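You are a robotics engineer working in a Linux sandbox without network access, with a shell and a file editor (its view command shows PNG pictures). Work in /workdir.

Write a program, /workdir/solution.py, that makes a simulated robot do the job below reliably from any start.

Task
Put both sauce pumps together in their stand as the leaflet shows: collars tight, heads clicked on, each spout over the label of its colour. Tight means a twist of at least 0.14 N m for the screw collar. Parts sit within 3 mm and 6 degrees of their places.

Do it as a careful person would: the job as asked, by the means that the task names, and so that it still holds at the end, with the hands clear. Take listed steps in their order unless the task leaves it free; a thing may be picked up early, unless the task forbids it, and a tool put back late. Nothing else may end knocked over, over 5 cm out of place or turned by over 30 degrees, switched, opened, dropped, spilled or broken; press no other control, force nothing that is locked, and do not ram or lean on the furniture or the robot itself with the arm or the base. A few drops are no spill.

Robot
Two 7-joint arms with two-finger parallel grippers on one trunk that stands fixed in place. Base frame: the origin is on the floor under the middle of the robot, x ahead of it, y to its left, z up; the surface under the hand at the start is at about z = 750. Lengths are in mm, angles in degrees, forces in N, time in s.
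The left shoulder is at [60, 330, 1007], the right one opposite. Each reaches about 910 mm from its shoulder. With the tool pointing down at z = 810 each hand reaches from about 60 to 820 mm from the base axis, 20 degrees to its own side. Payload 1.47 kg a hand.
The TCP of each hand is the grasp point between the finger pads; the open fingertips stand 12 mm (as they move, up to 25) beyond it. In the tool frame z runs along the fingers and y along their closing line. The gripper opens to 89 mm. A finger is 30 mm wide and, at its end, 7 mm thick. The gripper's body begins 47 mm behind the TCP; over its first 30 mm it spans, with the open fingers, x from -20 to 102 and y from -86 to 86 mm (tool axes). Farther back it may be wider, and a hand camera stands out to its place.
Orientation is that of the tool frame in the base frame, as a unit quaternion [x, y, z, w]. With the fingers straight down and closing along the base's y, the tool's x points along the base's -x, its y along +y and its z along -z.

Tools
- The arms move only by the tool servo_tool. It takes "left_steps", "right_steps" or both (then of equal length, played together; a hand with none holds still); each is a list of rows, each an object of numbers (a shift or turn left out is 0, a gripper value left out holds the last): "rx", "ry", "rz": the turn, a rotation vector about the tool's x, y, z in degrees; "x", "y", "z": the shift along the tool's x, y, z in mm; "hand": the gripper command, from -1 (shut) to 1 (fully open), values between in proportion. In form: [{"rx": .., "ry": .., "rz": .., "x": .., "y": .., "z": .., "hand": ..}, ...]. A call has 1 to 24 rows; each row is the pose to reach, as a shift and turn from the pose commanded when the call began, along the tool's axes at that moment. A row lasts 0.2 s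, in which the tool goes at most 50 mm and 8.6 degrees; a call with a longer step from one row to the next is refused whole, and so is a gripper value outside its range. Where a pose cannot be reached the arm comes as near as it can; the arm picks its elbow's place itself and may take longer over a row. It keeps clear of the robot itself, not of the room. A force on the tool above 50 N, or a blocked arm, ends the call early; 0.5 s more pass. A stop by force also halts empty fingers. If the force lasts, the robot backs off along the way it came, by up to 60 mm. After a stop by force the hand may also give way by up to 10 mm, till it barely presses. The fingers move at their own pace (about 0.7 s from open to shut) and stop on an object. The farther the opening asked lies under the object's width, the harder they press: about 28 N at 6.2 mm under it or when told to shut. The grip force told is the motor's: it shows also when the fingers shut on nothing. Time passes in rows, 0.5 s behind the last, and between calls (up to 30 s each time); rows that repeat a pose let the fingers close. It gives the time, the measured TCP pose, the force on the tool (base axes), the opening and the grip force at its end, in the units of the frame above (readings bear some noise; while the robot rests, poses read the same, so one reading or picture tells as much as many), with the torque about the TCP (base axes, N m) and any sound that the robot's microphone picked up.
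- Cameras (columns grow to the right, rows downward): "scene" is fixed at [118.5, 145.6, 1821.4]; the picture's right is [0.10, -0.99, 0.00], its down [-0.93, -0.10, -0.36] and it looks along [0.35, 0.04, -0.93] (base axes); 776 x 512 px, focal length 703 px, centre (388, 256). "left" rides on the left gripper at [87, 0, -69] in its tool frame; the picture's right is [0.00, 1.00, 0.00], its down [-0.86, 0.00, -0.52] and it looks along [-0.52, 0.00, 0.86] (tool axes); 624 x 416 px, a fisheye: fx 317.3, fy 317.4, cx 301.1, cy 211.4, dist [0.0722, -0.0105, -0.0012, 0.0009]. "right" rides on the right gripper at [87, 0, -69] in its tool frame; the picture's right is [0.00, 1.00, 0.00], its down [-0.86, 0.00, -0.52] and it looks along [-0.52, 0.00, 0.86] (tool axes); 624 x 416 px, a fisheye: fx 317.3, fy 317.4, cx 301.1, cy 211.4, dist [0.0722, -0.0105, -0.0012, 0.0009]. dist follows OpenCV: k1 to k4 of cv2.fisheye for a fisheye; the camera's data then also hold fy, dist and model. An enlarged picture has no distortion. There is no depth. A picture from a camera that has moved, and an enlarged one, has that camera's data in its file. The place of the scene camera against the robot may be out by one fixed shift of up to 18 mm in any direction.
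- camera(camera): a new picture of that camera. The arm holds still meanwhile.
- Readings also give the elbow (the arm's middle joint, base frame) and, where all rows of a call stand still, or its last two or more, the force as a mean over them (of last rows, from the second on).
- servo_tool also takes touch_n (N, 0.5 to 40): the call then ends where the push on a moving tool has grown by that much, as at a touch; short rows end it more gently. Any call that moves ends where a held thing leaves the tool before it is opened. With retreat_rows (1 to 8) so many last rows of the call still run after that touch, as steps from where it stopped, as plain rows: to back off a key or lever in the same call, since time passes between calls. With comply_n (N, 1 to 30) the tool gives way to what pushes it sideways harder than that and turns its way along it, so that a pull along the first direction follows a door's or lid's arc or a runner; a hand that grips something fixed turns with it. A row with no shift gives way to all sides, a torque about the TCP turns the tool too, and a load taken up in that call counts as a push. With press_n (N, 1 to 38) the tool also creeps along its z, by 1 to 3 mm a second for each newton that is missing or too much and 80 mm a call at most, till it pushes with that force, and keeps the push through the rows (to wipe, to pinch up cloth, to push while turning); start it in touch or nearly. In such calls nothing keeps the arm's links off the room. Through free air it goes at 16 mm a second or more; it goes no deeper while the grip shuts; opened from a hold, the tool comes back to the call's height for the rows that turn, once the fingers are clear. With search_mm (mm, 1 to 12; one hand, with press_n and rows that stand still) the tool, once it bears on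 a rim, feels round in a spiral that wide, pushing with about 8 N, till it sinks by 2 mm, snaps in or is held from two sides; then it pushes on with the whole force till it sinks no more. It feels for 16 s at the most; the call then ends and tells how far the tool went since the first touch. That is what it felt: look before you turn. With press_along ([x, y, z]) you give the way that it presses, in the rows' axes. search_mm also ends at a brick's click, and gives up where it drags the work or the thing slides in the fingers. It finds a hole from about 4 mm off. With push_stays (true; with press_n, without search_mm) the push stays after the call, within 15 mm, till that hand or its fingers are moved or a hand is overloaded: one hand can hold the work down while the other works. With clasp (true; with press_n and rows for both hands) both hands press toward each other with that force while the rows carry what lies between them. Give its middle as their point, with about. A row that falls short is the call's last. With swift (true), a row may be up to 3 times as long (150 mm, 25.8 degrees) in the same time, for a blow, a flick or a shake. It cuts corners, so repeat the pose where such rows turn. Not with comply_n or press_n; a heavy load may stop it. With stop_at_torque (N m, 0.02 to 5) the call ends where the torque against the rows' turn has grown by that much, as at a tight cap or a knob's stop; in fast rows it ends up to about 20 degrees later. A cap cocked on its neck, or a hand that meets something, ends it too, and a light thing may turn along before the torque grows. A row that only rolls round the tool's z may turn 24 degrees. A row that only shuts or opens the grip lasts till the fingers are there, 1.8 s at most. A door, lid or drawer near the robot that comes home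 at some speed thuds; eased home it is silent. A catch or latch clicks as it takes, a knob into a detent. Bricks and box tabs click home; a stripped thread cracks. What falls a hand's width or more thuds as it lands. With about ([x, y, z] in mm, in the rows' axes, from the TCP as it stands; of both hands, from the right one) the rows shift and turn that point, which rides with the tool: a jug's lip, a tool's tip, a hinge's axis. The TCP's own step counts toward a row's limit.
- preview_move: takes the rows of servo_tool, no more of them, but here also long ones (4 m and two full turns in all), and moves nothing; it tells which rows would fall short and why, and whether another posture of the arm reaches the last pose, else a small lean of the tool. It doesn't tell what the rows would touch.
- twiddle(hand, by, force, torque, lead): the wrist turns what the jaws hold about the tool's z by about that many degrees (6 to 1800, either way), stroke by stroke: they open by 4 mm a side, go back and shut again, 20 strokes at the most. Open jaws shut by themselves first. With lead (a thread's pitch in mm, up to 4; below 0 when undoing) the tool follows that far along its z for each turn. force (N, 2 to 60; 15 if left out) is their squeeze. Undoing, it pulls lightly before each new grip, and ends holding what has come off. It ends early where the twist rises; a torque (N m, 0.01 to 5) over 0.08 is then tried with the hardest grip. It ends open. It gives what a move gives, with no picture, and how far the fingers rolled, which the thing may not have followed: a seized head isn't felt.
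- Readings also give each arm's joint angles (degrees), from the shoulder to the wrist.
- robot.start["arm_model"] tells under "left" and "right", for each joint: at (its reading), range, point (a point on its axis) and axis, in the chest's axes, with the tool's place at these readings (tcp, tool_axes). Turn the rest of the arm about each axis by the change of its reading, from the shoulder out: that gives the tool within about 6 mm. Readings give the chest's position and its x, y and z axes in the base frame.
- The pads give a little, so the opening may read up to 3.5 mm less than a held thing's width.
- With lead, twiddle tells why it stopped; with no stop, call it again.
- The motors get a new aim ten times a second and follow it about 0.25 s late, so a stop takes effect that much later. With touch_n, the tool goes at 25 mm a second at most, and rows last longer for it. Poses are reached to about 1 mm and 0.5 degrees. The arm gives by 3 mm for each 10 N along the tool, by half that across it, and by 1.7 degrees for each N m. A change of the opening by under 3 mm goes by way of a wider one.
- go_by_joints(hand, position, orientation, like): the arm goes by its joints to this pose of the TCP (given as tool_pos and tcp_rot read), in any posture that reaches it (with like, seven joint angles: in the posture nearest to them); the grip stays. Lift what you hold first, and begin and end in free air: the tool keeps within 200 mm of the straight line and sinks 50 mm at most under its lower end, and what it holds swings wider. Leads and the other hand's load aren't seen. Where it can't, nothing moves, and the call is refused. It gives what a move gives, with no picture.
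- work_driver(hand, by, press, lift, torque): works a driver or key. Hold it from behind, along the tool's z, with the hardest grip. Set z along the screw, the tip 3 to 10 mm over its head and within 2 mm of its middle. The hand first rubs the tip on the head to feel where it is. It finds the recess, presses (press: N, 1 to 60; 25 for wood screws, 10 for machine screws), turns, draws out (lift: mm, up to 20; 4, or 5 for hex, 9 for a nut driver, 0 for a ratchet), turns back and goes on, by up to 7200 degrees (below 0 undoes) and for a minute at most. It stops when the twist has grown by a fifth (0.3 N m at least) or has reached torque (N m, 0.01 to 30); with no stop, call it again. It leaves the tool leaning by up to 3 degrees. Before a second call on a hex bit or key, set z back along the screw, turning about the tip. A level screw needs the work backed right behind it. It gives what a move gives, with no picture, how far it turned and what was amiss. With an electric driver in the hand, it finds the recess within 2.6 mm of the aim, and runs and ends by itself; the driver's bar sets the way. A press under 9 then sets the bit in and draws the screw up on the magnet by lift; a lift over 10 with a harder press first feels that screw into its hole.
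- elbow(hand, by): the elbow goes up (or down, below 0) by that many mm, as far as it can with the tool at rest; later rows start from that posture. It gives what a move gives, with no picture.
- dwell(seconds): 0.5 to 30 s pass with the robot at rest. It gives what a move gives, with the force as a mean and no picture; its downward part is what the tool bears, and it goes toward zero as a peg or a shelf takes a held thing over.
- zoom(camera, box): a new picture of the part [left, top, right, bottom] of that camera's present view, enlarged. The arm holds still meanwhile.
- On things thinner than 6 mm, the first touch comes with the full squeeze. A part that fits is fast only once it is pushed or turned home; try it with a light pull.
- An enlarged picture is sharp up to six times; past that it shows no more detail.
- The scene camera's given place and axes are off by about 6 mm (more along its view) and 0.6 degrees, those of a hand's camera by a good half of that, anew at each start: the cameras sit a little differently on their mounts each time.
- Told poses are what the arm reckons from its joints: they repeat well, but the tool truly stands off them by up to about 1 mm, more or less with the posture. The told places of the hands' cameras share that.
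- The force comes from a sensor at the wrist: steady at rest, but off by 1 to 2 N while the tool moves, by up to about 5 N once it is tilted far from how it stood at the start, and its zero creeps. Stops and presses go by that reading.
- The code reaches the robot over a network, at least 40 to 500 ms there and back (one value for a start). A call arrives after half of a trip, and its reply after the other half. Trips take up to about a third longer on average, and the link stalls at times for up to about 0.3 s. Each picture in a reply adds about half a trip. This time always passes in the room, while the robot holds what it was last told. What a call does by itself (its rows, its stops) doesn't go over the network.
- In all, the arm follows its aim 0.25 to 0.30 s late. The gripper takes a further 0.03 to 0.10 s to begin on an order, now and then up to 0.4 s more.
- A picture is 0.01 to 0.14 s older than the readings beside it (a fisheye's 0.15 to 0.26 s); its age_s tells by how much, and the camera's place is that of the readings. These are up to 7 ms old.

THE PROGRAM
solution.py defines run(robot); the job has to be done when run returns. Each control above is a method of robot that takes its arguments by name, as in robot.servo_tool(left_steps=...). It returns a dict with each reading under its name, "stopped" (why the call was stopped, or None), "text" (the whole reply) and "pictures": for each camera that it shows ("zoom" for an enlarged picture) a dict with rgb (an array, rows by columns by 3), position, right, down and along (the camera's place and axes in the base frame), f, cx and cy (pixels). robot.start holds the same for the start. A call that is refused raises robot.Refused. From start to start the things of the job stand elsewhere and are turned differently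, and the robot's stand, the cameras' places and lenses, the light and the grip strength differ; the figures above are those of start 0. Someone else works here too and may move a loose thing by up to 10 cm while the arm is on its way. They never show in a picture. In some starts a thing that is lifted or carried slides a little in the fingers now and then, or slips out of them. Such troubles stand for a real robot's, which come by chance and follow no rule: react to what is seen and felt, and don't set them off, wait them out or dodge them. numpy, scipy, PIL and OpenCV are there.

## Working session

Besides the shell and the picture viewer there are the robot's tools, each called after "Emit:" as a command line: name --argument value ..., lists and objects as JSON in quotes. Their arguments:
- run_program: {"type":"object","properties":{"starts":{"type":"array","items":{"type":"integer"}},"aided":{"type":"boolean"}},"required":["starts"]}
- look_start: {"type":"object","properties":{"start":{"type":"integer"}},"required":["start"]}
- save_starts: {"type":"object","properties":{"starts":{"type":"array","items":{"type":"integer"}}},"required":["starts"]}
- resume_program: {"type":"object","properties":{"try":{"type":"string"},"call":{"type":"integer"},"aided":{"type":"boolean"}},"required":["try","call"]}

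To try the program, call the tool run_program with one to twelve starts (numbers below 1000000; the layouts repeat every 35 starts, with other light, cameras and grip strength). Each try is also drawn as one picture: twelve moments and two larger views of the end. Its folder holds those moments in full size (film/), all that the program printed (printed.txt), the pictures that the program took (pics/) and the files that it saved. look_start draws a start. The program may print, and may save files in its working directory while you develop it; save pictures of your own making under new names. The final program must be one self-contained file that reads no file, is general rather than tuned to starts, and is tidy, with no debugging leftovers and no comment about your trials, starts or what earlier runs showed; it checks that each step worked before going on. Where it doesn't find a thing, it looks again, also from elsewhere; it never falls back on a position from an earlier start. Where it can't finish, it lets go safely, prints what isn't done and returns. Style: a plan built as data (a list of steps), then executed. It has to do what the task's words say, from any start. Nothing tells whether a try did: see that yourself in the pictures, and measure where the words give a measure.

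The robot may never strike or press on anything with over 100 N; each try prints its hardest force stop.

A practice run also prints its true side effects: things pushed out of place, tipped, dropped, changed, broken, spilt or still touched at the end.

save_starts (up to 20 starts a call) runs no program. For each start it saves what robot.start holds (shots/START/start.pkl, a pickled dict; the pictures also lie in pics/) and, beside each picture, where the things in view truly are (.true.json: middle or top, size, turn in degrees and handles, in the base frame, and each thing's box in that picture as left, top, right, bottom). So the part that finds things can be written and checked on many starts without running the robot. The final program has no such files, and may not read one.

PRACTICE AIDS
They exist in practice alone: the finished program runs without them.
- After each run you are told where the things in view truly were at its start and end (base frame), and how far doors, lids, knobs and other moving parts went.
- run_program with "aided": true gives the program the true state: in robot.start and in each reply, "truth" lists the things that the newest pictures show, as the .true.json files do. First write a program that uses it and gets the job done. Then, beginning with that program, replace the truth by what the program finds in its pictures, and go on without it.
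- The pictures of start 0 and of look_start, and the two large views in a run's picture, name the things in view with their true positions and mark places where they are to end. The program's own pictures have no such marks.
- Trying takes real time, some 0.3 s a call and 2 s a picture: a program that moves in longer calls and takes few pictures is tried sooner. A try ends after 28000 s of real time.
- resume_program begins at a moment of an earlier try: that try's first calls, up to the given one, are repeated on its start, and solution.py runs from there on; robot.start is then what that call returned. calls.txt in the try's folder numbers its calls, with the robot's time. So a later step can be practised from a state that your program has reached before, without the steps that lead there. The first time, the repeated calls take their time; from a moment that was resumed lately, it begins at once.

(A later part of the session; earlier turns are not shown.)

```bash
cd /workdir && cat src/i_scene.py src/j_plan.py
```

```text
# ---------------------------------------------------------------- the parts' places in a pump

@dataclass(frozen=True)
class Seat:
    """Where a part goes: into or onto its guide.  Heights count from the guide's rim."""

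    guide: str
    rim: float  # in the guide's frame
    depth: float  # how far the part's foot goes below the rim
    tips: float  # how low the fingertips may go
    tolerance: tuple = (3, 3, 2.5, 3, 3, 4)  # of the seated part's place and turn
    drop: float = 0.0  # how far above its place the part may be let go
    lean: float = 32.0  # how far the tool may lean
    lever: float = 60.0  # how far from the part's axis the fingers may be


SEATS = {
    "jar": Seat("stand", 48, 40, 2),
    "lid": Seat("jar", 88, 6, -2),
    "barrel": Seat("lid", 14, 88, 6),
    "ball": Seat("barrel", 106, 104, 2.5, (6, 6, 9, 90, 90, 90), drop=110, lean=47),
    "spring": Seat("barrel", 106, 97, 2.5, (4, 4, 9, 6, 6, 90), drop=76, lean=47),
    "plunger": Seat("barrel", 106, 35, 2.5, (5, 5, 4, 9, 9, 90), drop=6, lean=47),
    "collar": Seat("barrel", 106, 4.5, -10, (2, 2, 3, 5, 5, 90)),
    "head": Seat("plunger", 68, 11.5, -24, (3, 3, 3, 5, 5, 20), lever=20),
}
POCKETS = {"red": -46, "green": 46}


def kind_for(name, colour):
    return KINDS.get(name) or KINDS[f"{colour} {name}"]


# ---------------------------------------------------------------- what is on the table

def inside(outline, places):
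    """How far places lie inside the convex hull of some points (below 0: outside)."""
    sides = spatial.ConvexHull(outline[:, :2]).equations
    return -(places[..., :2] @ sides[:, :2].T + sides[:, 2]).max(axis=-1)


def find_mats(views, area):
    """The corners of the pale blue mats in and round an area of the table."""
    corner, size = area.min(axis=0) - 280, tuple(int(v) + 560 for v in np.ptp(area, axis=0))
    table = cv2.fillConvexPoly(np.zeros(size[::-1], np.uint8), cv2.convexHull(np.int32(area - corner)), 1) > 0
    votes, voters = np.zeros(size[::-1]), np.zeros(size[::-1])
    for lens in {view.lens for view in views}:
        own = [view for view in views if view.lens is lens]
        samples = np.vstack([view.flatten(view.shade, corner, size)[table & (view.flatten(view.clear, corner, size) > 0)][::9]
                             for view in own])
        if len(samples) < 100:
            continue
        marble = np.median(samples[samples[:, 1] <= np.percentile(samples[:, 1], 40)], axis=0)
        for view in own:
            r, g, b = np.moveaxis(cv2.blur(view.shade, (3, 3)) - marble, 2, 0)
            pale = (g > 0.35) & (np.abs(g - r - 0.075) < 0.055) & (np.abs(b - r - 0.14) < 0.11)
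            votes += view.flatten(pale * view.clear, corner, size, MAT)
            voters += view.flatten(view.clear, corner, size, MAT)
    mask = cv2.morphologyEx(np.uint8(votes > 0.45 * voters), cv2.MORPH_OPEN, np.ones((15, 15)))
    patches = cv2.findContours(mask, cv2.RETR_EXTERNAL, cv2.CHAIN_APPROX_SIMPLE)[0]
    boxes = [cv2.minAreaRect(patch) for patch in patches if cv2.contourArea(patch) > 15000]
    return [corner + cv2.boxPoints(box) for box in boxes if 160 < min(box[1]) and max(box[1]) < 330]


def pillars(points):
    """The points, and the space under them down to the mats."""
    drops = points[:, None] - 12.0 * np.arange(20)[:, None] * Z
    return np.unique(np.rint(drops[drops[..., 2] > MAT + 4] / 4), axis=0) * 4


CHEST = lattice(np.arange(60, 161, 20), np.arange(-460, 461, 20), np.arange(810, 1011, 40))


class Scene:
    """The stand with what is fitted in it, the loose parts, the mats and all other things."""

    def __init__(self):
        self.stand, self.pumps, self.loose = None, {"red": {}, "green": {}}, []
        self.clutter, self.mats, self.area = np.zeros((0, 3)), [], None

    @property
    def fitted(self):
        return [part for pump in self.pumps.values() for part in pump.values()]

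    @property
    def assembly(self):
        return [self.stand] + self.fitted if self.stand else []

    @property
    def parts(self):
        return self.assembly + self.loose

    def others(self, part):
        return [other for other in self.parts if other is not part]

    def missing(self):
        present = [part.kind for part in self.fitted + self.loose + [self.stand] if part]
        return {kind: kind.count - present.count(kind) for kind in KINDS.values() if kind.count > present.count(kind)}

    def obstacles(self, parts):
        return np.vstack([self.clutter, CHEST, *(part.skin for part in parts)])

    def ground(self, places, margin=2.0):
        heights = np.full(places.shape[:-1], TABLE)
        for mat in self.mats:
            heights[inside(mat, places) > -margin] = MAT
        return heights

    def skyline(self, places, reach):
        """The height of the tallest thing within reach of some places."""
        points = np.vstack([self.clutter, *(part.corners for part in self.parts)])
        return points[spatial.KDTree(places[:, :2]).query(points[:, :2])[0] < reach, 2].max(initial=MAT)

    def place_stand(self, frame):
        """Put the stand there, with all that is in it."""
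        if angle(frame[:3, 2], Z) < 1.5:
            frame = upright(*frame[:2, 3], TABLE if frame[2, 3] < (TABLE + MAT) / 2 else MAT, yaw_of(frame))
        for part in self.fitted:
            part.frame = frame @ inverse(self.stand.frame) @ part.frame
        self.stand = Part(KINDS["stand"], frame)

    def guide(self, name, colour):
        return self.pumps[colour].get(SEATS[name].guide, self.stand)

    def mouth(self, name, colour):
        """The frame on the rim that a part goes into, turned as the part is to be."""
        guide = self.guide(name, colour)
        mouth = guide.frame @ shift(POCKETS[colour] if guide is self.stand else 0, 0, SEATS[name].rim)
        if name == "head":
            return pose((self.stand.frame @ spin(Z, -90))[:3, :3], mouth[:3, 3])
        return aligned(mouth, self.stand.frame[:3, 2])

    def seat(self, name, colour):
        return self.mouth(name, colour) @ shift(z=-SEATS[name].depth)

    def adopt(self, name, colour):
        """Take a loose part that sits in this seat as fitted, if there is one."""
        seat = self.seat(name, colour)
        for part in (part for part in self.loose if part.kind is kind_for(name, colour)):
            offset = min(inverse(seat) @ part.frame @ part.kind.symmetries, key=lambda o: np.linalg.norm(turn_of(o)))
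            errors = *(carry(offset, part.shape.middle) - part.shape.middle), *turn_of(offset)
            if (np.abs(errors) <= SEATS[name].tolerance).all():
                part.frame = moved(part.frame, -errors[2] * seat[:3, 2])
                self.loose.remove(part)
                self.pumps[colour][name] = part
                return True
        return False

    def take_in(self, views, centre=np.zeros(3), radius=np.inf):
        """Bring up to date all that lies within a radius of a place."""
        def concerned(places):
            return np.linalg.norm(places[..., :2] - centre[:2], axis=-1) < radius

        def again(part):
            near = views_of(part.middle, views)
            if len(near) < 3 or not concerned(part.middle):
                return Part(part.kind, part.frame)
            return identify(part.kind, part.frame, near, self.others(part))

        eyes = np.array([view.eye[:2] for view in views])
        volume = Volume(views, eyes.min(axis=0) - 200, eyes.max(axis=0) + 200)
        stand = again(self.stand) if self.stand else None
        if not stand or stand.belief < 1:
            stand = next(iter(detect(volume, views, {KINDS["stand"]: 1}, [])), None)
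        if stand:
            self.place_stand(stand.frame)
        self.loose = [part for part in map(again, self.loose) if part.belief >= 1]
        self.loose += detect(volume, views, {**self.missing(), KINDS["stand"]: 0}, self.parts)
        cloud = volume.cloud()
        for part in self.parts:
            cloud = cloud[spatial.KDTree(part.skin).query(cloud)[0] > 8]
        self.clutter = np.vstack([self.clutter[~concerned(self.clutter)], pillars(cloud[concerned(cloud)])])

    def free_spots(self, part):
        """Level places to set a part down, each with the room round it."""
        low, high = self.area.min(axis=0), self.area.max(axis=0)
        spots = lattice(np.arange(low[0], high[0], 15), np.arange(low[1], high[1], 15), [0])
        size = np.linalg.norm(part.shape.corners[:, :2], axis=1).max()
        room = spatial.KDTree(self.obstacles(self.others(part))[:, :2]).query(spots[:, :2])[0] - size
        spots[:, 2] = self.ground(spots, size + 12)
        usable = (inside(self.area, spots) > 0) & (spots[:, 2] == self.ground(spots, -size - 6)) & (room > 10)
        return spots[usable], room[usable]


# ---------------------------------------------------------------- choosing a grasp

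OPENING = 14  # how much wider than a part the fingers stand as they come and go


class Room:
    """Distances from the space that the gripper sweeps as it comes in along its fingers."""

    LOW, HIGH, CELL = np.array([-90, -120, -170]), np.array([146, 120, 60]), 2.0

    def __init__(self, gap):
        xs, ys, zs = (np.arange(a, b + 1, self.CELL) for a, b in zip(self.LOW, self.HIGH))
        solids = gripper_shape(gap).solids
        offsets = np.einsum("skj,nj->nsk", solids, np.column_stack([lattice(xs, ys, [0]), np.ones(len(xs) * len(ys))]))
        slopes = np.where(np.abs(solids[..., 2]) < 1e-6, 1e-6, solids[..., 2])
        last = np.where(slopes > 0, -offsets / slopes, np.inf).min(axis=2)
        first = np.where(slopes < 0, -offsets / slopes, -np.inf).max(axis=2)
        front = np.where(first < last, last, -np.inf).max(axis=1).reshape(len(xs), len(ys), 1)
        self.field = (self.CELL * ndimage.distance_transform_edt(zs > front)).astype(np.float32)

    def distances(self, tools, points):
        """From each of the tool's poses to each point."""
        turns = (tools[:, :3, :3] / self.CELL).astype(np.float32)
        origins = np.einsum("ni,nij->nj", tools[:, :3, 3], turns) + self.LOW / self.CELL - 0.5
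        cells = (points.astype(np.float32) @ turns - origins[:, None].astype(np.float32)).astype(np.int32)
        return self.field.ravel()[np.ravel_multi_index(np.moveaxis(cells, -1, 0), self.field.shape, mode="clip")]

    def crowding(self, tools, points):
        """A cost that grows as the gripper nears the points."""
        return np.concatenate([3 * np.log1p(np.exp(-self.distances(tools[k:k + 100], points) / 3).sum(axis=1))
                               for k in range(0, len(tools), 100)])


room_for = functools.lru_cache(maxsize=None)(Room)


@functools.lru_cache(maxsize=None)
def grasps_of(kind):
    """The tool's poses in a part's frame that leave the part room, with the widths gripped and costs."""
    found = []
    skin = kind.shape.skin[::1 + len(kind.shape.skin) // 900]
    for hold in kind.holds:
        ways = np.array([hold.frame @ tool_pose((0, 0, 0), side, pitch)
                         for side in hold.sides for pitch in range(-180, 180, 15)])
        for (rank, depth), aside in itertools.product(enumerate(hold.depths), (0, -6, 6, -11, 11)):
            tools = ways @ shift(aside, 0, depth - finger_tip(hold.width))
            for gap in (hold.width + 4, hold.width + OPENING):
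                tools = tools[room_for(round(gap)).distances(tools, skin).min(axis=1, initial=9) > 0]
            found += [(tool, hold.width, hold.cost + 0.5 * rank + aside ** 2 / 80) for tool in tools]
    return tuple(map(np.array, zip(*found)))


def fingertips(widths):
    """The corners of the fingertips in the tool's frame, for each width gripped."""
    corners = {width: lattice((-15, 0, 15), (-width / 2 - 14, -width / 2, width / 2, width / 2 + 14), [finger_tip(width)])
               for width in set(widths)}
    return np.array([corners[width] for width in widths])


def squared(part):
    """The part's frame, turned about a round part's axis so that its y is level."""
    if not part.kind.round or abs(part.frame[2, 2]) > 0.995:
        return part.frame
    return part.frame @ spin(Z, math.degrees(math.atan2(part.frame[2, 1], part.frame[2, 0])))


@dataclass
class Goal:
    """Where a part may be taken, and on what terms."""

    frames: np.ndarray
    costs: np.ndarray
    floors: np.ndarray  # the least heights of the fingertips
    obstacles: np.ndarray
    lean: float
    drop: float = 0.0
    lever: float = np.inf


@dataclass
class Move:
    cost: float
    hand: Hand
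    part: Part
    tool: np.ndarray  # where the part is gripped
    width: float
    target: np.ndarray  # where the part is to go


STEEPEST = 58.0
HOVER = 115.0


def posture_costs(hand, tools, lean):
    """A first, cheap rating of the tool's poses."""
    tilt = np.degrees(np.arccos(np.clip(-tools[..., 2, 2], -1, 1)))
    stretch = hand.stretch(tools)
    outward = unit((tools[..., :3, 3] - hand.chain.shoulder) * (1, 1, 0))
    facing = np.sum(outward * tools[..., :3, 0], axis=-1)
    costs = (tilt / 30) ** 2 + np.maximum(0, stretch - 680) / 25 + np.maximum(0, 330 - stretch) / 50 + 0.3 * facing ** 2
    return np.where((tilt <= lean) & (stretch <= REACH), costs, np.inf)


def access_costs(scene, hand, tools, widths, obstacles, back):
    """The cost of reaching poses among the obstacles, coming from `back` behind them."""
    joints, reached = hand.chain.solve(tools)
    reached &= hand.chain.solve(tools @ shift(z=-back), joints, rounds=10)[1]
    costs = np.where(reached, np.maximum(0, np.abs(joints[:, 6]) - 140) / 20, np.inf)
    links = hand.chain.forward(joints)[1][:, 3:6]
    arm = np.linspace(links[:, 0], links[:, 2], 5)[2:]
    costs += np.maximum(0, 90 - spatial.KDTree(obstacles).query(arm)[0].min(axis=0)) / 3
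    near = obstacles[spatial.KDTree(tools[:, :3, 3]).query(obstacles, distance_upper_bound=240)[0] < 240]
    for width in set(widths[reached]):
        these, gap = reached & (widths == width), round(width + OPENING)
        costs[these] += room_for(gap).crowding(tools[these], near)
        corners = gripper_shape(gap).corners
        corners = corners[corners[:, 2] < -20] @ tools[these, :3, :3].transpose(0, 2, 1) + tools[these, None, :3, 3]
        costs[these] += np.where((corners[..., 2] - scene.ground(corners)).min(axis=1) < 5, np.inf, 0)
    return costs


def choose(scene, hands, part, goal, failed=()):
    """The best way to take a part to a goal, or None; grasps like those that have failed rate worse."""
    grasps, widths, grasp_costs = grasps_of(part.kind)
    picks = squared(part) @ grasps
    tips = fingertips(widths)
    soles = tips @ picks[:, :3, :3].transpose(0, 2, 1) + picks[:, None, :3, 3]
    lift = (soles[..., 2] - scene.ground(soles)).min(axis=1)
    grasp_costs = np.where(lift > 0.3, grasp_costs + np.maximum(0, 2 - lift), np.inf) + (picks[:, 2, 1] / 0.25) ** 2
    for tool in failed:
        alike = np.linalg.norm(picks[:, :3, 3] - tool[:3, 3], axis=1) < 15
        grasp_costs = grasp_costs + 4 * alike * (np.einsum("nij,ij->n", picks[:, :3, :3], tool[:3, :3]) > 2.7)
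    obstacles, best = scene.obstacles(scene.others(part)), None
    for hand in hands:
        first = grasp_costs + posture_costs(hand, picks, STEEPEST)
        usable = np.flatnonzero(np.isfinite(first))
        bounds = first[usable] + best_deliveries(hand, goal, grasps[usable], tips[usable])
        order = np.argsort(bounds)[:np.isfinite(bounds).sum()]
        for start in range(0, len(order), 160):
            batch = order[start:start + 160]
            if best and bounds[batch[0]] > best.cost - 0.5:
                break
            numbers = usable[batch]
            access = access_costs(scene, hand, picks[numbers], widths[numbers], obstacles, HOVER)
            keep = np.argsort(access + bounds[batch])[:20]
            numbers, taken = numbers[keep], first[numbers[keep]] + access[keep]
            tools, costs = deliveries(hand, goal, grasps[numbers], tips[numbers])
            costs += taken[:, None]
            pairs = np.array([(i, j) for i, row in enumerate(costs) for j in np.argsort(row)[:24] if np.isfinite(row[j])])
            if len(pairs):
                i, j = pairs.T
                totals = costs[i, j] + access_costs(scene, hand, tools[i, j], widths[numbers[i]], goal.obstacles, 40)
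                k = totals.argmin()
                if totals[k] < (best.cost if best else np.inf):
                    best = Move(totals[k], hand, part, picks[numbers[i[k]]], widths[numbers[i[k]]], goal.frames[j[k]])
    return best


def deliveries(hand, goal, grasps, tips):
    """The tool's pose and its cheap rating for each grasp at each of the goal's frames."""
    tools = goal.frames[None] @ grasps[:, None]
    lowest = (tools[..., 2, :3] @ tips.transpose(0, 2, 1)).min(axis=2) + tools[..., 2, 3]
    rise = np.maximum(0, goal.floors - lowest)
    tools[..., 2, 3] += rise
    lever = np.linalg.norm(np.einsum("nij,nj->ni", grasps[:, :2, :3], tips.mean(axis=1)) + grasps[:, :2, 3], axis=1)
    allowed = (rise <= goal.drop + 0.3) & (lever[:, None] <= goal.lever)
    return tools, np.where(allowed, goal.costs + rise / 30, np.inf) + posture_costs(hand, tools, goal.lean)


def best_deliveries(hand, goal, grasps, tips):
    return np.concatenate([deliveries(hand, goal, grasps[k:k + 200], tips[k:k + 200])[1].min(axis=1, initial=np.inf)
                           for k in range(0, len(grasps) + 1, 200)])


# ---------------------------------------------------------------- the way to a seat

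REGRASP = 3.0  # the cost of setting a part down and taking it again


def seat_goal(scene, part, name, colour):
    seat, mouth = SEATS[name], scene.mouth(name, colour)
    frames = scene.seat(name, colour) @ part.kind.symmetries
    own = [scene.stand, *scene.pumps[colour].values()]
    skin = np.vstack([other.skin for other in own])
    obstacles = scene.obstacles([other for other in scene.others(part) if other not in own])
    obstacles = np.vstack([obstacles, skin[np.linalg.norm(skin[:, :2] - mouth[:2, 3], axis=1) > 58]])
    floors = np.full(len(frames), mouth[2, 3] + seat.tips)
    return Goal(frames, np.zeros(len(frames)), floors, obstacles, seat.lean, seat.drop, seat.lever)


def resting_goal(scene, hands, part, rests, onward):
    """Free places to set a part down, rated by the way on from there; `onward` rates each hand's grasps."""
    grasps, _, grasp_costs = grasps_of(part.kind)
    spots, room = scene.free_spots(part)
    costs = REGRASP + 60 / room + np.linalg.norm(spots - part.middle, axis=1) / 600
    handy = np.min([np.abs(np.linalg.norm((spots - hand.chain.shoulder)[:, :2], axis=1) - 500).clip(150) / 15
                    + onward[hand].min() for hand in hands], axis=0)
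    chosen = []
    for k in np.argsort(costs + handy):
        if len(chosen) < 8 and all(np.linalg.norm(spots[k] - spots[other]) > 70 for other in chosen):
            chosen.append(k)
    frames, ratings = [], []
    for rest in rests:
        rolls = turns(Z, *np.arange(0, 360, max(part.kind.period, 90))) if rest[2, 2] < 0.999 else LEVEL
        way, tipping = part.kind.resting(rest), angle(rest[:3, 2], Z) * (rest[2, 2] > 0.7)
        picks = (aligned(way) if tipping else way) @ grasps
        apt = (picks[:, 2, 2] < -0.5) & (np.abs(picks[:, 2, 1]) < 0.2) & (grasp_costs < 4)
        for k, yaw in itertools.product(chosen, range(0, 360, 30)):
            place = upright(*spots[k], yaw)
            rating = costs[k] + tipping / 8 + min((posture_costs(hand, place @ picks[apt], STEEPEST) + (onward[hand] + grasp_costs)[apt])
                                    .min(initial=np.inf) for hand in hands)
            variants = [place @ way @ roll @ flip for roll in rolls for flip in LEVEL + part.kind.flips[:1]]
            frames, ratings = frames + variants, ratings + [rating] * len(variants)
    frames = np.array(frames).reshape(-1, 4, 4)
    return Goal(frames, np.array(ratings), scene.ground(frames[:, :3, 3]) + 1, scene.obstacles(scene.others(part)), STEEPEST)


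def next_move(scene, hands, part, name, colour, failed):
    """The best move toward the part's seat, and whether it ends there."""
    grasps, widths, _ = grasps_of(part.kind)
    goal = seat_goal(scene, part, name, colour)
    direct = best = choose(scene, hands, part, goal, failed)
    if direct and direct.cost < 2 * REGRASP:
        return direct, True
    onward = {hand: best_deliveries(hand, goal, grasps, fingertips(widths)) for hand in hands}
    lean = np.degrees(np.arccos(np.clip(-grasps[:, 2, 2], -1, 1)))
    detour = np.where(lean <= STEEPEST, 2 * REGRASP + (lean / 30) ** 2, np.inf)
    roundabout = {hand: np.minimum(onward[hand], detour) for hand in hands}
    for rests, costs in ((LEVEL, onward), (part.kind.tipped, onward), (part.kind.halfway, roundabout)):
        if rests and (not best or best.cost > 2 * REGRASP):
            move = choose(scene, hands, part, resting_goal(scene, hands, part, rests, costs), failed)
            best = move if move and (not best or move.cost < best.cost) else best
    return best, best is direct
```

```bash
cd /workdir && cat src/k_skills.py src/l_main.py exp/devlog.py lg.sh
```

```text
# ---------------------------------------------------------------- moving about and looking

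class Worker:
    """The robot with what it knows of the scene."""

    def __init__(self, robot):
        self.robot, self.scene = robot, Scene()
        self.hands = [Hand(robot, "left"), Hand(robot, "right")]
        self.chance = np.random.default_rng(1)

    def travel(self, hand, target):
        """Bring the tool to a pose over the top of everything, with the other arm out of the way."""
        for other in self.hands:
            if other is not hand and not other.parked:
                self.park(other)
        self.cross(hand, target)

    def cross(self, hand, target):
        hand.parked = False
        joints = hand.chain.solve(target)[0][0]
        floor = self.scene.skyline(hand.arc(joints, 30)[:, :3, 3], 130) + (25 if hand.load else 60)
        start, end = hand.above(hand.pose, floor), hand.above(target, floor)
        if hand.miss(start) > 3:
            hand.glide(start)
        joints = hand.chain.solve(end, joints)[0][0]
        if hand.load or not hand.jump(end, joints):
            hand.follow([hand.above(tool, floor) for tool in hand.arc(joints, 30)])
        if hand.miss(target) > 3:
            hand.glide(target)
        if hand.miss(target) > 15:
            raise Trouble(f"the {hand.side} arm fell short of its aim")

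    def park(self, hand):
        side = 55 * hand.outward
        self.cross(hand, tool_pose(hand.chain.shoulder + 330 * heading(side) + 110 * Z, side - 90 * hand.outward))
        hand.parked = True

    def viewpoint(self, hand, eye, ways):
        """The first of some ways to put the camera at the eye that the arm reaches well, or None."""
        tools = np.array([camera_pose(eye, hand.bearing(eye)[0] + turn, pitch) for turn, pitch in ways])
        reached = hand.chain.solve(tools)[1]
        reached &= [hand.bearing(carry(tool, -330 * Z))[1] > 230 for tool in tools]
        return tools[reached.argmax()] if reached.any() else None

    def view_from(self, eyes):
        """Wide pictures downward from near these places."""
        views, nearest = [], [min(self.hands, key=lambda hand: hand.bearing(eye)[1]) for eye in eyes]
        for hand in sorted(self.hands, key=lambda hand: hand.parked):
            waiting = [eye for eye, other in zip(eyes, nearest) if other is hand]
            while waiting:
                eye = waiting.pop(np.linalg.norm(np.array(waiting) - hand.pose[:3, 3], axis=1).argmin())
                side = 1 if len(views) // 2 % 2 else -1
                ways = [(side * turn, pitch) for turn, pitch in ((60, 25), (90, 20), (120, 15), (40, 25), (20, 30), (0, 40))]
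                tools = (self.viewpoint(hand, eye - back * heading(hand.bearing(eye)[0]), ways) for back in (0, 50, 100))
                tool = next((tool for tool in tools if tool is not None), None)
                if tool is not None:
                    self.travel(hand, hand.above(tool, self.scene.skyline(tool[None, :3, 3], 130) + 30))
                    if hand.gap > 5:
                        hand.grip(0)
                    views.append(hand.zoom((0, -0.2), 0.8))
        return views

    def survey(self):
        """Look over the whole table: first near the robot, then round the parts found, then beyond them."""
        grid = np.array([(320 + 165 * i, 190 * (j + i % 2 / 2), 0) for i in range(-2, 5) for j in range(-5, 7)])
        grid += self.chance.uniform(-22, 22, grid.shape) * (1, 1, 0)
        distance = np.min([np.linalg.norm((grid - hand.chain.shoulder)[:, :2], axis=1) for hand in self.hands], axis=0)
        scene, views, unseen = self.scene, [], (distance > 240) & (distance < 900)
        for margin, height in ((None, 1130), (100, 1130), (230, 1190)):
            if margin and len(scene.parts) > 2:
                wanted = inside(np.vstack([part.corners for part in scene.parts]), grid) > -margin
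            else:
                wanted = (grid[:, 0] > 250) & (distance < 470 + (margin or 0)) & (np.abs(grid[:, 1] - 50) < 600)
            views += self.view_from(grid[wanted & unseen] + height * Z)
            unseen &= ~wanted
            if not scene.fitted:
                calibrate(views)
                scene.stand = None
            scene.loose = []
            scene.take_in(views)
            if margin and not scene.missing():
                break
        if not scene.stand:
            raise Trouble("the stand was not found")
        if scene.area is None:
            scene.area = np.vstack([part.corners[:, :2] for part in scene.parts])
            scene.mats = find_mats(views, scene.area)

    def look_round(self, place):
        """Look again at all that lies near a place."""
        first = self.chance.uniform(0, 72)
        eyes = [place * (1, 1, 0) + 115 * heading(first + 72 * k) + 1090 * Z for k in range(5)]
        views = self.view_from(eyes)
        if len(views) > 2:
            self.scene.take_in(views, place, 190)

    def refit(self, part, views, slack, anchor=None, blockers=None):
        """The part as the views show it: near where it is thought to be, or else farther off."""
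        blockers = self.scene.others(part) if blockers is None else blockers
        near = examine(part.kind, part.frame, views, slack, blockers, 4, anchor)
        rivals = [examine(part.kind, part.frame, views, 2.5 * np.array(slack), blockers, 10, anchor)]
        if part.kind.name == "spring":
            rivals += [examine(part.kind, near.frame @ twin, views, slack, blockers, 4, anchor) for twin in turns(Z, -120, 120)]
        return max([near] + rivals, key=lambda seen: seen.belief * (1.1 if seen is near else 1))

    def track(self, part, views):
        """Correct a loose part's pose; gives the move by which it was out."""
        seen = self.refit(part, views, (1.5, 1.5, 1.5, 2, 2, 2))
        if seen.belief < SURE:
            raise Trouble(f"the {part.kind.name} is not where it was thought to be", part.middle)
        move, part.frame = part.kind.displacement(part.frame, seen.frame), seen.frame
        return move

    def track_load(self, hand, view):
        """Correct the load's pose in the fingers."""
        anchor = hand.pose @ shift(z=finger_tip(hand.gap) - 6)
        seen = self.refit(Part(hand.load.kind, hand.held), [view], (1.5, 0.4, 1.2, 1, 3, 2), anchor, ())
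        if seen.belief < SURE:
            raise Trouble(f"the {seen.kind.name} does not lie in the fingers as it should")
        hand.load.frame = inverse(hand.pose) @ seen.frame

    def track_fitted(self, part, views):
        """Correct the pose of the stand or of a part in it; the rest goes along if it is far out."""
        tilt = 2.5 if part.kind.name == "plunger" else 0.3
        anchor = aligned(part.frame) @ shift(z=6 if tilt > 1 else part.shape.corners[:, 2].max())
        seen = self.refit(part, views, (1.5, 1.5, 0.4, tilt, tilt, 1), anchor)
        if seen.belief < SURE:
            raise Trouble(f"the {part.kind.name} is not where it was thought to be", self.scene.stand.middle)
        move = part.kind.displacement(part.frame, seen.frame)
        foot = carry(move, part.frame[:3, 3]) - part.frame[:3, 3]
        if np.linalg.norm(foot[:2]) > 2.5 and part is not self.scene.stand:
            self.scene.place_stand(moved(self.scene.stand.frame, foot * (1, 1, 0)))
        part.frame = seen.frame


SURE = 0.6  # the belief at which a part is taken to be where it was expected


# ---------------------------------------------------------------- handling the parts

TOUCH = 4.0
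FEELING = [(0, 0, 0), (1.2, 0, 0), (-1.2, 0, 0), (0, 1.1, 2), (0, -1.1, -2), (2.4, 0, -3), (-2.4, 0, 3)]


def tool_for(hand, frame):
    """The tool's pose that brings the load to a pose."""
    nominal = frame @ hand.grasp
    return hand.load.kind.displacement(nominal @ hand.load.frame, frame) @ nominal


def lowest_tip(hand, tool):
    return carry(tool, fingertips([hand.width])[0])[:, 2].min()


class Fitter(Worker):
    """The robot's skills with the pumps' parts."""

    def __init__(self, robot):
        super().__init__(robot)
        self.failed = []  # grasps that did not work

    def close_in(self, hand, part, tool, width, locate):
        """Come in round a part with open fingers, looking on the way; gives the corrected grasp."""
        views = []
        self.travel(hand, hand.above(tool @ shift(z=-HOVER), TABLE + 125))
        hand.grip(width + OPENING + 8)
        for back in (HOVER, 40):
            aim = hand.above(tool @ shift(z=-back), TABLE)
            if views and hand.glide(aim, 10, touch_n=TOUCH)["stopped"]:
                raise Trouble(f"something is in the way of the {part.kind.name}", part.middle)
            views.append(hand.look_at(part.corners, 12))
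            tool = locate(part, views) @ tool
        return tool

    def pick(self, move):
        hand, part = move.hand, move.part
        grasp = inverse(squared(part)) @ move.tool
        self.failed.append(move.tool)
        tool = self.close_in(hand, part, move.tool, move.width, self.track)
        soles = carry(tool, fingertips([move.width])[0])
        tool = moved(tool, np.clip(1.2 - (soles[:, 2] - self.scene.ground(soles)).min(), 0, 2) * Z)
        hand.grip(move.width + OPENING)
        hand.follow(straight(hand.pose, tool @ shift(z=-30), 5) + straight(tool @ shift(z=-30), tool, 4), touch_n=TOUCH)
        if hand.miss(tool) > 4:
            raise Trouble(f"the fingers did not get round the {part.kind.name}", part.middle)
        hand.grip(0)
        if not -4.5 < hand.gap - move.width < 3.5:
            raise Trouble(f"the fingers did not close well on the {part.kind.name}", part.middle)
        self.scene.loose.remove(part)
        self.failed.pop()
        centred = shift(y=-(inverse(hand.pose) @ tool)[1, 3]) @ inverse(hand.pose) @ part.frame
        hand.load, hand.grasp, hand.width, hand.origin = Part(part.kind, centred), grasp, move.width, squared(part)
        hand.glide(moved(hand.pose, 25 * Z), 8)

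    def let_go(self, hand, back=70):
        """Open the fingers and draw back; gives the part, where it was let go."""
        part, hand.load = Part(hand.load.kind, hand.held), None
        self.scene.loose.append(part)
        hand.grip(hand.width + OPENING)
        hand.glide(hand.above(hand.pose @ shift(z=-back), TABLE), 15)
        return part

    def set_down(self, hand, frame, look=True):
        """Set the load down on the table."""
        self.travel(hand, tool_for(hand, moved(frame, 25 * Z)))
        if look:
            self.track_load(hand, hand.look_at(carry(hand.held, hand.load.shape.corners), 10))
        hand.glide(tool_for(hand, moved(frame, 8 * Z)), 5, touch_n=TOUCH)
        hand.glide(tool_for(hand, moved(frame, -6 * Z)), 1.5, touch_n=3)
        part = self.let_go(hand)
        if 3 < part.tilt < 45:
            part.frame = shift(*frame[:2, 3], self.scene.ground(frame[None, :3, 3])[0]) @ aligned(pose(frame[:3, :3]))
        return part

    def insert(self, hand, name, colour, target):
        """Take the load to its seat and let it go there."""
        scene, seat = self.scene, SEATS[name]
        variant = inverse(scene.seat(name, colour)) @ target
        stem = scene.pumps[colour]["plunger"] if name == "collar" else None
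        guides, entry = [scene.guide(name, colour)] + [stem] * bool(stem), -33 if stem else 0

        def tool_at(depth, trial=(0, 0, 0)):
            mouth = scene.mouth(name, colour)
            aside = trial[0] * np.cross(hand.pose[:3, 1], -Z) + trial[1] * hand.pose[:3, 1]
            if stem:
                aside += (carry(stem.frame, 68 * Z) - mouth[:3, 3]) * np.clip((-depth - 4) / 10, 0, 1)
            return tool_for(hand, moved(mouth @ shift(z=-depth) @ spin(Z, trial[2]) @ variant, aside * (1, 1, 0)))

        def depth_now():
            return -(inverse(scene.mouth(name, colour)) @ hand.held @ inverse(variant))[2, 3]

        views = []
        self.travel(hand, hand.above(tool_at(entry - 30), scene.skyline(target[None, :3, 3], 120) + 20))
        for depth in (None, entry - 9):
            if depth and hand.glide(tool_at(depth), 10, touch_n=TOUCH)["stopped"]:
                raise Trouble(f"something is in the way of the {name}", scene.stand.middle)
            rim = carry(scene.mouth(name, colour), hand.load.shape.corners * (1, 1, 0))
            view = hand.look_at(np.vstack([carry(hand.held, hand.load.shape.corners), rim]), 14)
            views.append(view.behind(hand.load))
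            self.track_load(hand, view)
            for guide in guides:
                self.track_fitted(guide, views)
        room = lowest_tip(hand, tool_at(0)) - scene.mouth(name, colour)[2, 3] - seat.tips
        if room < seat.depth - seat.drop - 5:
            raise Trouble(f"the {name} sits too deep in the fingers")
        last = room if seat.drop and room < seat.depth + 3 else seat.depth + 3
        enough = 3 if name == "head" else min(last, seat.depth) - 3
        start = min(entry, last) - 4
        for trial in FEELING:
            hand.glide(tool_at(start, trial), 5)
            depths = [start]
            while depths[-1] < last:
                slow = depths[-1] < entry + 8 or depths[-1] > last - 12 or stem
                depths.append(min(last, depths[-1] + (2 if slow else 5)))
            hand.follow([tool_at(depth, trial) for depth in depths], touch_n=TOUCH)
            if depth_now() >= enough:
                break
            start = max(depth_now() - 3, entry - 4)
        if depth_now() < min(enough, 20):
            raise Trouble(f"the {name} did not go in")
        if name == "head":
            self.click(hand)
        return self.let_go(hand)

    def click(self, hand):
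        """Press the head in the fingers down on its stem."""
        reply = hand.glide(moved(hand.pose, -26 * self.scene.stand.frame[:3, 2]), 1.5, touch_n=18)
        self.clicked = any(sound in reply["text"] for sound in ("snap", "click"))
        hand.glide(moved(hand.pose, 2 * Z))

    def peek(self, name, colour):
        """Look straight down a barrel for the part at its foot; gives the part, or None."""
        seat = self.scene.seat(name, colour)
        eye = carry(self.scene.mouth(name, colour), 165 * Z)
        for hand in sorted(self.hands, key=lambda hand: hand.parked):
            tool = self.viewpoint(hand, eye, [(60, 20), (-60, 20), (100, 15), (-100, 15), (30, 25), (0, 25), (0, 35)])
            if tool is not None:
                self.travel(hand, tool)
                view = hand.look_at(carry(self.scene.mouth(name, colour), 20 * circle(8)))
                return view

    def fit_part(self, name, colour):
        """Find a part and put it in its seat, taking it anew on the way where that is needed."""
        scene, kind = self.scene, kind_for(name, colour)
        for _ in range(MOST_GRASPS):
            if name in scene.pumps[colour] or scene.adopt(name, colour):
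                return
            if not any(part.kind is kind for part in scene.loose):
                self.survey()
            options = [next_move(scene, self.hands, part, name, colour, self.failed)
                       for part in scene.loose if part.kind is kind]
            options = [option for option in options if option[0]]
            if not options:
                raise Trouble(f"no {kind.name} was found that can be taken")
            move, final = min(options, key=lambda option: option[0].cost)
            self.pick(move)
            if not final:
                part = self.set_down(move.hand, move.target)
                self.track(part, [move.hand.look_at(part.corners, 15)])
                continue
            part = self.insert(move.hand, name, colour, move.target)
            if SEATS[name].drop:
                part.frame = move.target
            if SEATS[name].drop > 50:
                self.peek(name, colour)
                part.frame = scene.seat(name, colour)
            else:
                self.track(part, [move.hand.look_at(part.corners, 10)])
        raise Trouble(f"the {name} would not stay in its seat")

    def tighten(self, colour):
        """Screw a collar down till it is tight."""
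        scene, collar = self.scene, self.scene.pumps[colour]["collar"]
        centre = aligned(collar.frame, scene.stand.frame[:3, 2])
        tools = np.array([centre @ tool_pose((0, 0, 4 + finger_tip(37)), yaw) for yaw in ALL_ROUND])
        options = []
        for hand in self.hands:
            joints, reached = hand.chain.solve(tools)
            options += [(hand.stretch(tool) / 10 + abs(q[6]), hand, tool) for q, tool in zip(joints[reached], tools[reached])]
        if not options:
            raise Trouble("the collar is out of reach")
        _, hand, tool = min(options, key=lambda option: option[0])
        tool = self.close_in(hand, collar, tool, 37, self.track)
        tool = aligned(tool, -scene.stand.frame[:3, 2])
        hand.glide(tool, 5, touch_n=TOUCH)
        hand.glide(tool)
        rolled = 0.0
        for _ in range(4):
            reply = hand.checked(self.robot.twiddle(hand=hand.side, by=720, force=20, torque=0.25, lead=2), True)
            rolled += reply["fingers rolled"]
            if reply["stopped"]:
                break
        hand.glide(hand.above(hand.pose @ shift(z=-70), TABLE), 15)
        collar.frame = scene.seat("collar", colour) @ shift(z=-7.5)
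        self.track(collar, [hand.look_at(collar.corners, 10)])


MOST_GRASPS = 6


# ---------------------------------------------------------------- the plan

@dataclass(frozen=True)
class Step:
    words: str
    skill: object
    arguments: tuple = ()


def make_plan():
    """The leaflet's steps in their order, each done for both pumps."""
    plan = [Step("find the stand and the parts", Fitter.survey)]
    for name, colour in itertools.product(SEATS, POCKETS):
        plan.append(Step(f"fit the {name} of the {colour} pump", Fitter.fit_part, (name, colour)))
        if name == "collar":
            plan.append(Step(f"tighten the collar of the {colour} pump", Fitter.tighten, (colour,)))
    return plan


ATTEMPTS = 6


def free_hands(fitter):
    """Put back what is held, and draw the open fingers away."""
    for hand in (hand for hand in fitter.hands if not hand.parked):
        if hand.load:
            fitter.set_down(hand, hand.origin, look=False)
        else:
            hand.grip(min(OPEN_GAP, hand.gap + OPENING))
            hand.glide(hand.above(hand.pose @ shift(z=-50), TABLE), 15)


def carry_out(fitter, step):
    """Do a step, looking again after each trouble; tells whether it is done."""
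    places, troubled = [], False
    for _ in range(ATTEMPTS):
        try:
            if troubled:
                free_hands(fitter)
            while places:
                fitter.look_round(places.pop())
            step.skill(fitter, *step.arguments)
            return True
        except (Trouble, fitter.robot.Refused) as trouble:
            print(f"While trying to {step.words}: {trouble}.")
            troubled = True
            if getattr(trouble, "place", None) is not None:
                places.append(trouble.place)
    return False


def run(robot):
    fitter, plan = Fitter(robot), make_plan()
    while plan and carry_out(fitter, plan[0]):
        plan.pop(0)
    if plan:
        free_hands(fitter)
    for hand in fitter.hands:
        fitter.park(hand)
    print("Not done: " + "; ".join(step.words for step in plan) if plan else "Both pumps are put together.")
# ======================= development logging (not part of the final program)
import pickle, time, traceback
np.set_printoptions(precision=1, suppress=True, linewidth=220)
LOG=open('log.txt','w'); REC=dict(views=[],fits=[],scenes=[],states=[],truth=[]); ST=dict(clock=0,calls=0,depth=0,truth=[])
NAMES={'pump stand':'stand','sauce jar':'jar','jar lid':'lid','pump barrel':'barrel','valve ball':'ball','pump spring':'spring','pump plunger':'plunger','screw collar':'collar','red pump head':'red head','green pump head':'green head'}
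def log(*a): print(f"{ST['clock']:6.0f} #{ST['calls']:<4d}"+'  '*ST['depth'],*a,file=LOG,flush=True)
class Spy:
    def __init__(s,r): s._r=r; s.start=r.start; s.Refused=r.Refused
    def __getattr__(s,name):
        def call(**k):
            try: rep=getattr(s._r,name)(**k)
            except s.Refused as e:
                ST['calls']+=1; log('REFUSED',name,str(e)[:200]); raise
            ST['calls']+=1; ST['clock']=rep.get('clock',ST['clock'])
            if rep.get('truth') and name in('zoom','camera'): ST['truth']=rep['truth']
            extra=[l.replace("(left hand)","").replace("(right hand)","").replace("the force on the tool changed by as much as was asked","TOUCH").split("; the commanded pose")[0][:110] for l in rep['text'].split('\n') if l and not l.startswith(('left_','right_','chest','left joints','right joints','clock','pictures','truth'))]
            if name not in('zoom','dwell') and (extra or 'touch_n' in k):
                side=k.get('hand') or ('left' if 'left_steps' in k else 'right')
                log('.',name,np.array(rep[side+'_tool_pos']),'F',np.array(rep[side+'_contact_force']),'gap',rep[side+'_finger_gap'],extra)
            return rep
        return call
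def pack(p): return (p.kind.name,p.frame.copy(),p.belief)
def pack_scene(S): return dict(parts=[pack(p) for p in S.parts],stand=S.stand and pack(S.stand),loose=[pack(p) for p in S.loose],pumps={c:{n:pack(p) for n,p in d.items()} for c,d in S.pumps.items()},clutter=S.clutter.astype('f4'),mats=S.mats,area=S.area)
def vs_truth(p):
    c=[t for t in ST['truth'] if NAMES.get(t['name'])==p.kind.name]
    if not c: return ''
    t=min(c,key=lambda t:np.linalg.norm(p.middle-t['centre']))
    return f"err {p.middle-t['centre']} truetilt {t['tilt']}"
def hook(cls,name,before=None,after=None):
    f=getattr(cls,name)
    def g(*a,**k):
        if before:
            m=before(*a,**k)
            if m is not None: log(name,m)
        ST['depth']+=bool(before)
        try: r=f(*a,**k)
        finally: ST['depth']-=bool(before)
        if after: after(r,*a,**k)
        return r
    setattr(cls,name,g)
def _zoom(v,h,*a):
    v.index=len(REC['views']); REC['views'].append(dict(side=h.side,told=v.told,matrix=v.matrix,tool=v.tool,gap=v.gap,call=ST['calls'],load=h.load and pack(h.load),truth=ST['truth'],wide=a[1]==0.8))
hook(Hand,'zoom',after=_zoom)
def _refit(r,w,part,views,slack,anchor=None,blockers=None):
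    d=part.kind.displacement(part.frame,r.frame)
    REC['fits'].append(dict(guess=pack(part),result=pack(r),views=[v.index for v in views],slack=slack,anchor=anchor,held=blockers==(),blockers=[pack(p) for p in (w.scene.others(part) if blockers is None else blockers)],behind=[len(v.own_solids)>11 for v in views]))
    log(f"fit{len(REC['fits'])-1} v{views[-1].index} {'held ' if blockers==() else ''}{part.kind.name} b={r.belief:.2f} d={r.middle-part.middle} r={turn_of(d)} tilt {r.tilt:.1f}",vs_truth(r))
hook(Worker,'refit',after=_refit)
def _took(r,S,views,*a):
    REC['scenes'].append(dict(pack_scene(S),views=[v.index for v in views],args=a))
    log(f"scene{len(REC['scenes'])-1} {len(views)} views:",' '.join(f"{p.kind.name[:3] if 'head' not in p.kind.name else p.kind.name[0]+'h'}:{p.belief:.1f}"+(f"(t{p.tilt:.0f})" if p.tilt>3 else '') for p in S.loose),'missing',{k.name:n for k,n in S.missing().items()})
hook(Scene,'take_in',after=_took)
hook(Worker,'look_round',before=lambda w,p:p)
hook(Fitter,'pick',before=lambda w,m:f"{m.part.kind.name} {m.part.middle} t{m.part.tilt:.0f} cost {m.cost:.1f} {m.hand.side} tilt {angle(m.tool[:3,2],-Z):.0f} yaw {yaw_of(m.tool):.0f} tip {carry(inverse(squared(m.part))@m.tool,[0,0,finger_tip(m.width)])} w{m.width}",after=lambda r,w,m:log('  gap',m.hand.gap,'sq',m.hand.squeeze))
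hook(Fitter,'insert',before=lambda w,h,n,c,t:f"{n} {c} {t[:3,3]}")
hook(Fitter,'set_down',before=lambda w,h,f,**k:f"{f[:3,3]} tilt {angle(f[:3,2],Z):.0f}")
hook(Fitter,'let_go',before=lambda w,h,*a:f"foot {h.held[:3,3]}")
hook(Fitter,'peek',before=lambda w,n,c:n)
_carry_out=carry_out
def carry_out(f,step):
    REC['offsets']={h.side:h.lens.offset for h in f.hands}
    REC['states'].append(dict(call=ST['calls'],step=step.words,scene=pack_scene(f.scene),parked=[h.parked for h in f.hands]))
    log('==',step.words); return _carry_out(f,step)
_print=print
def print(*a,**k):
    if 'file' not in k: log('!!',*a)
    _print(*a,**k)
_run=run
def run(robot):
    t0=time.time()
    try: _run(Spy(robot))
    except BaseException: log(traceback.format_exc()); raise
    finally:
        REC['lens']={s:{k:v for k,v in robot.start['pictures'][s].items()} for s in('left','right')}
        pickle.dump(REC,open('rec.pkl','wb')); _print('sim',ST['clock'],'real',round(time.time()-t0),'calls',ST['calls'],'views',len(REC['views']))
#!/bin/bash
# lg.sh run from-pattern nlines
sed -e 's/ (left hand): the force on the tool changed by as much as was asked.*/ TOUCH/; s/ (right hand): the force on the tool changed by as much as was asked.*/ TOUCH/; s/servo_tool //; s/truetilt/tt/' runs/$1/log.txt | grep -v '\] gap [0-9.]* \[\]$' | grep -m1 -A${3:-40} -- "$2" | cut -c1-200 | tr -s ' '
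```

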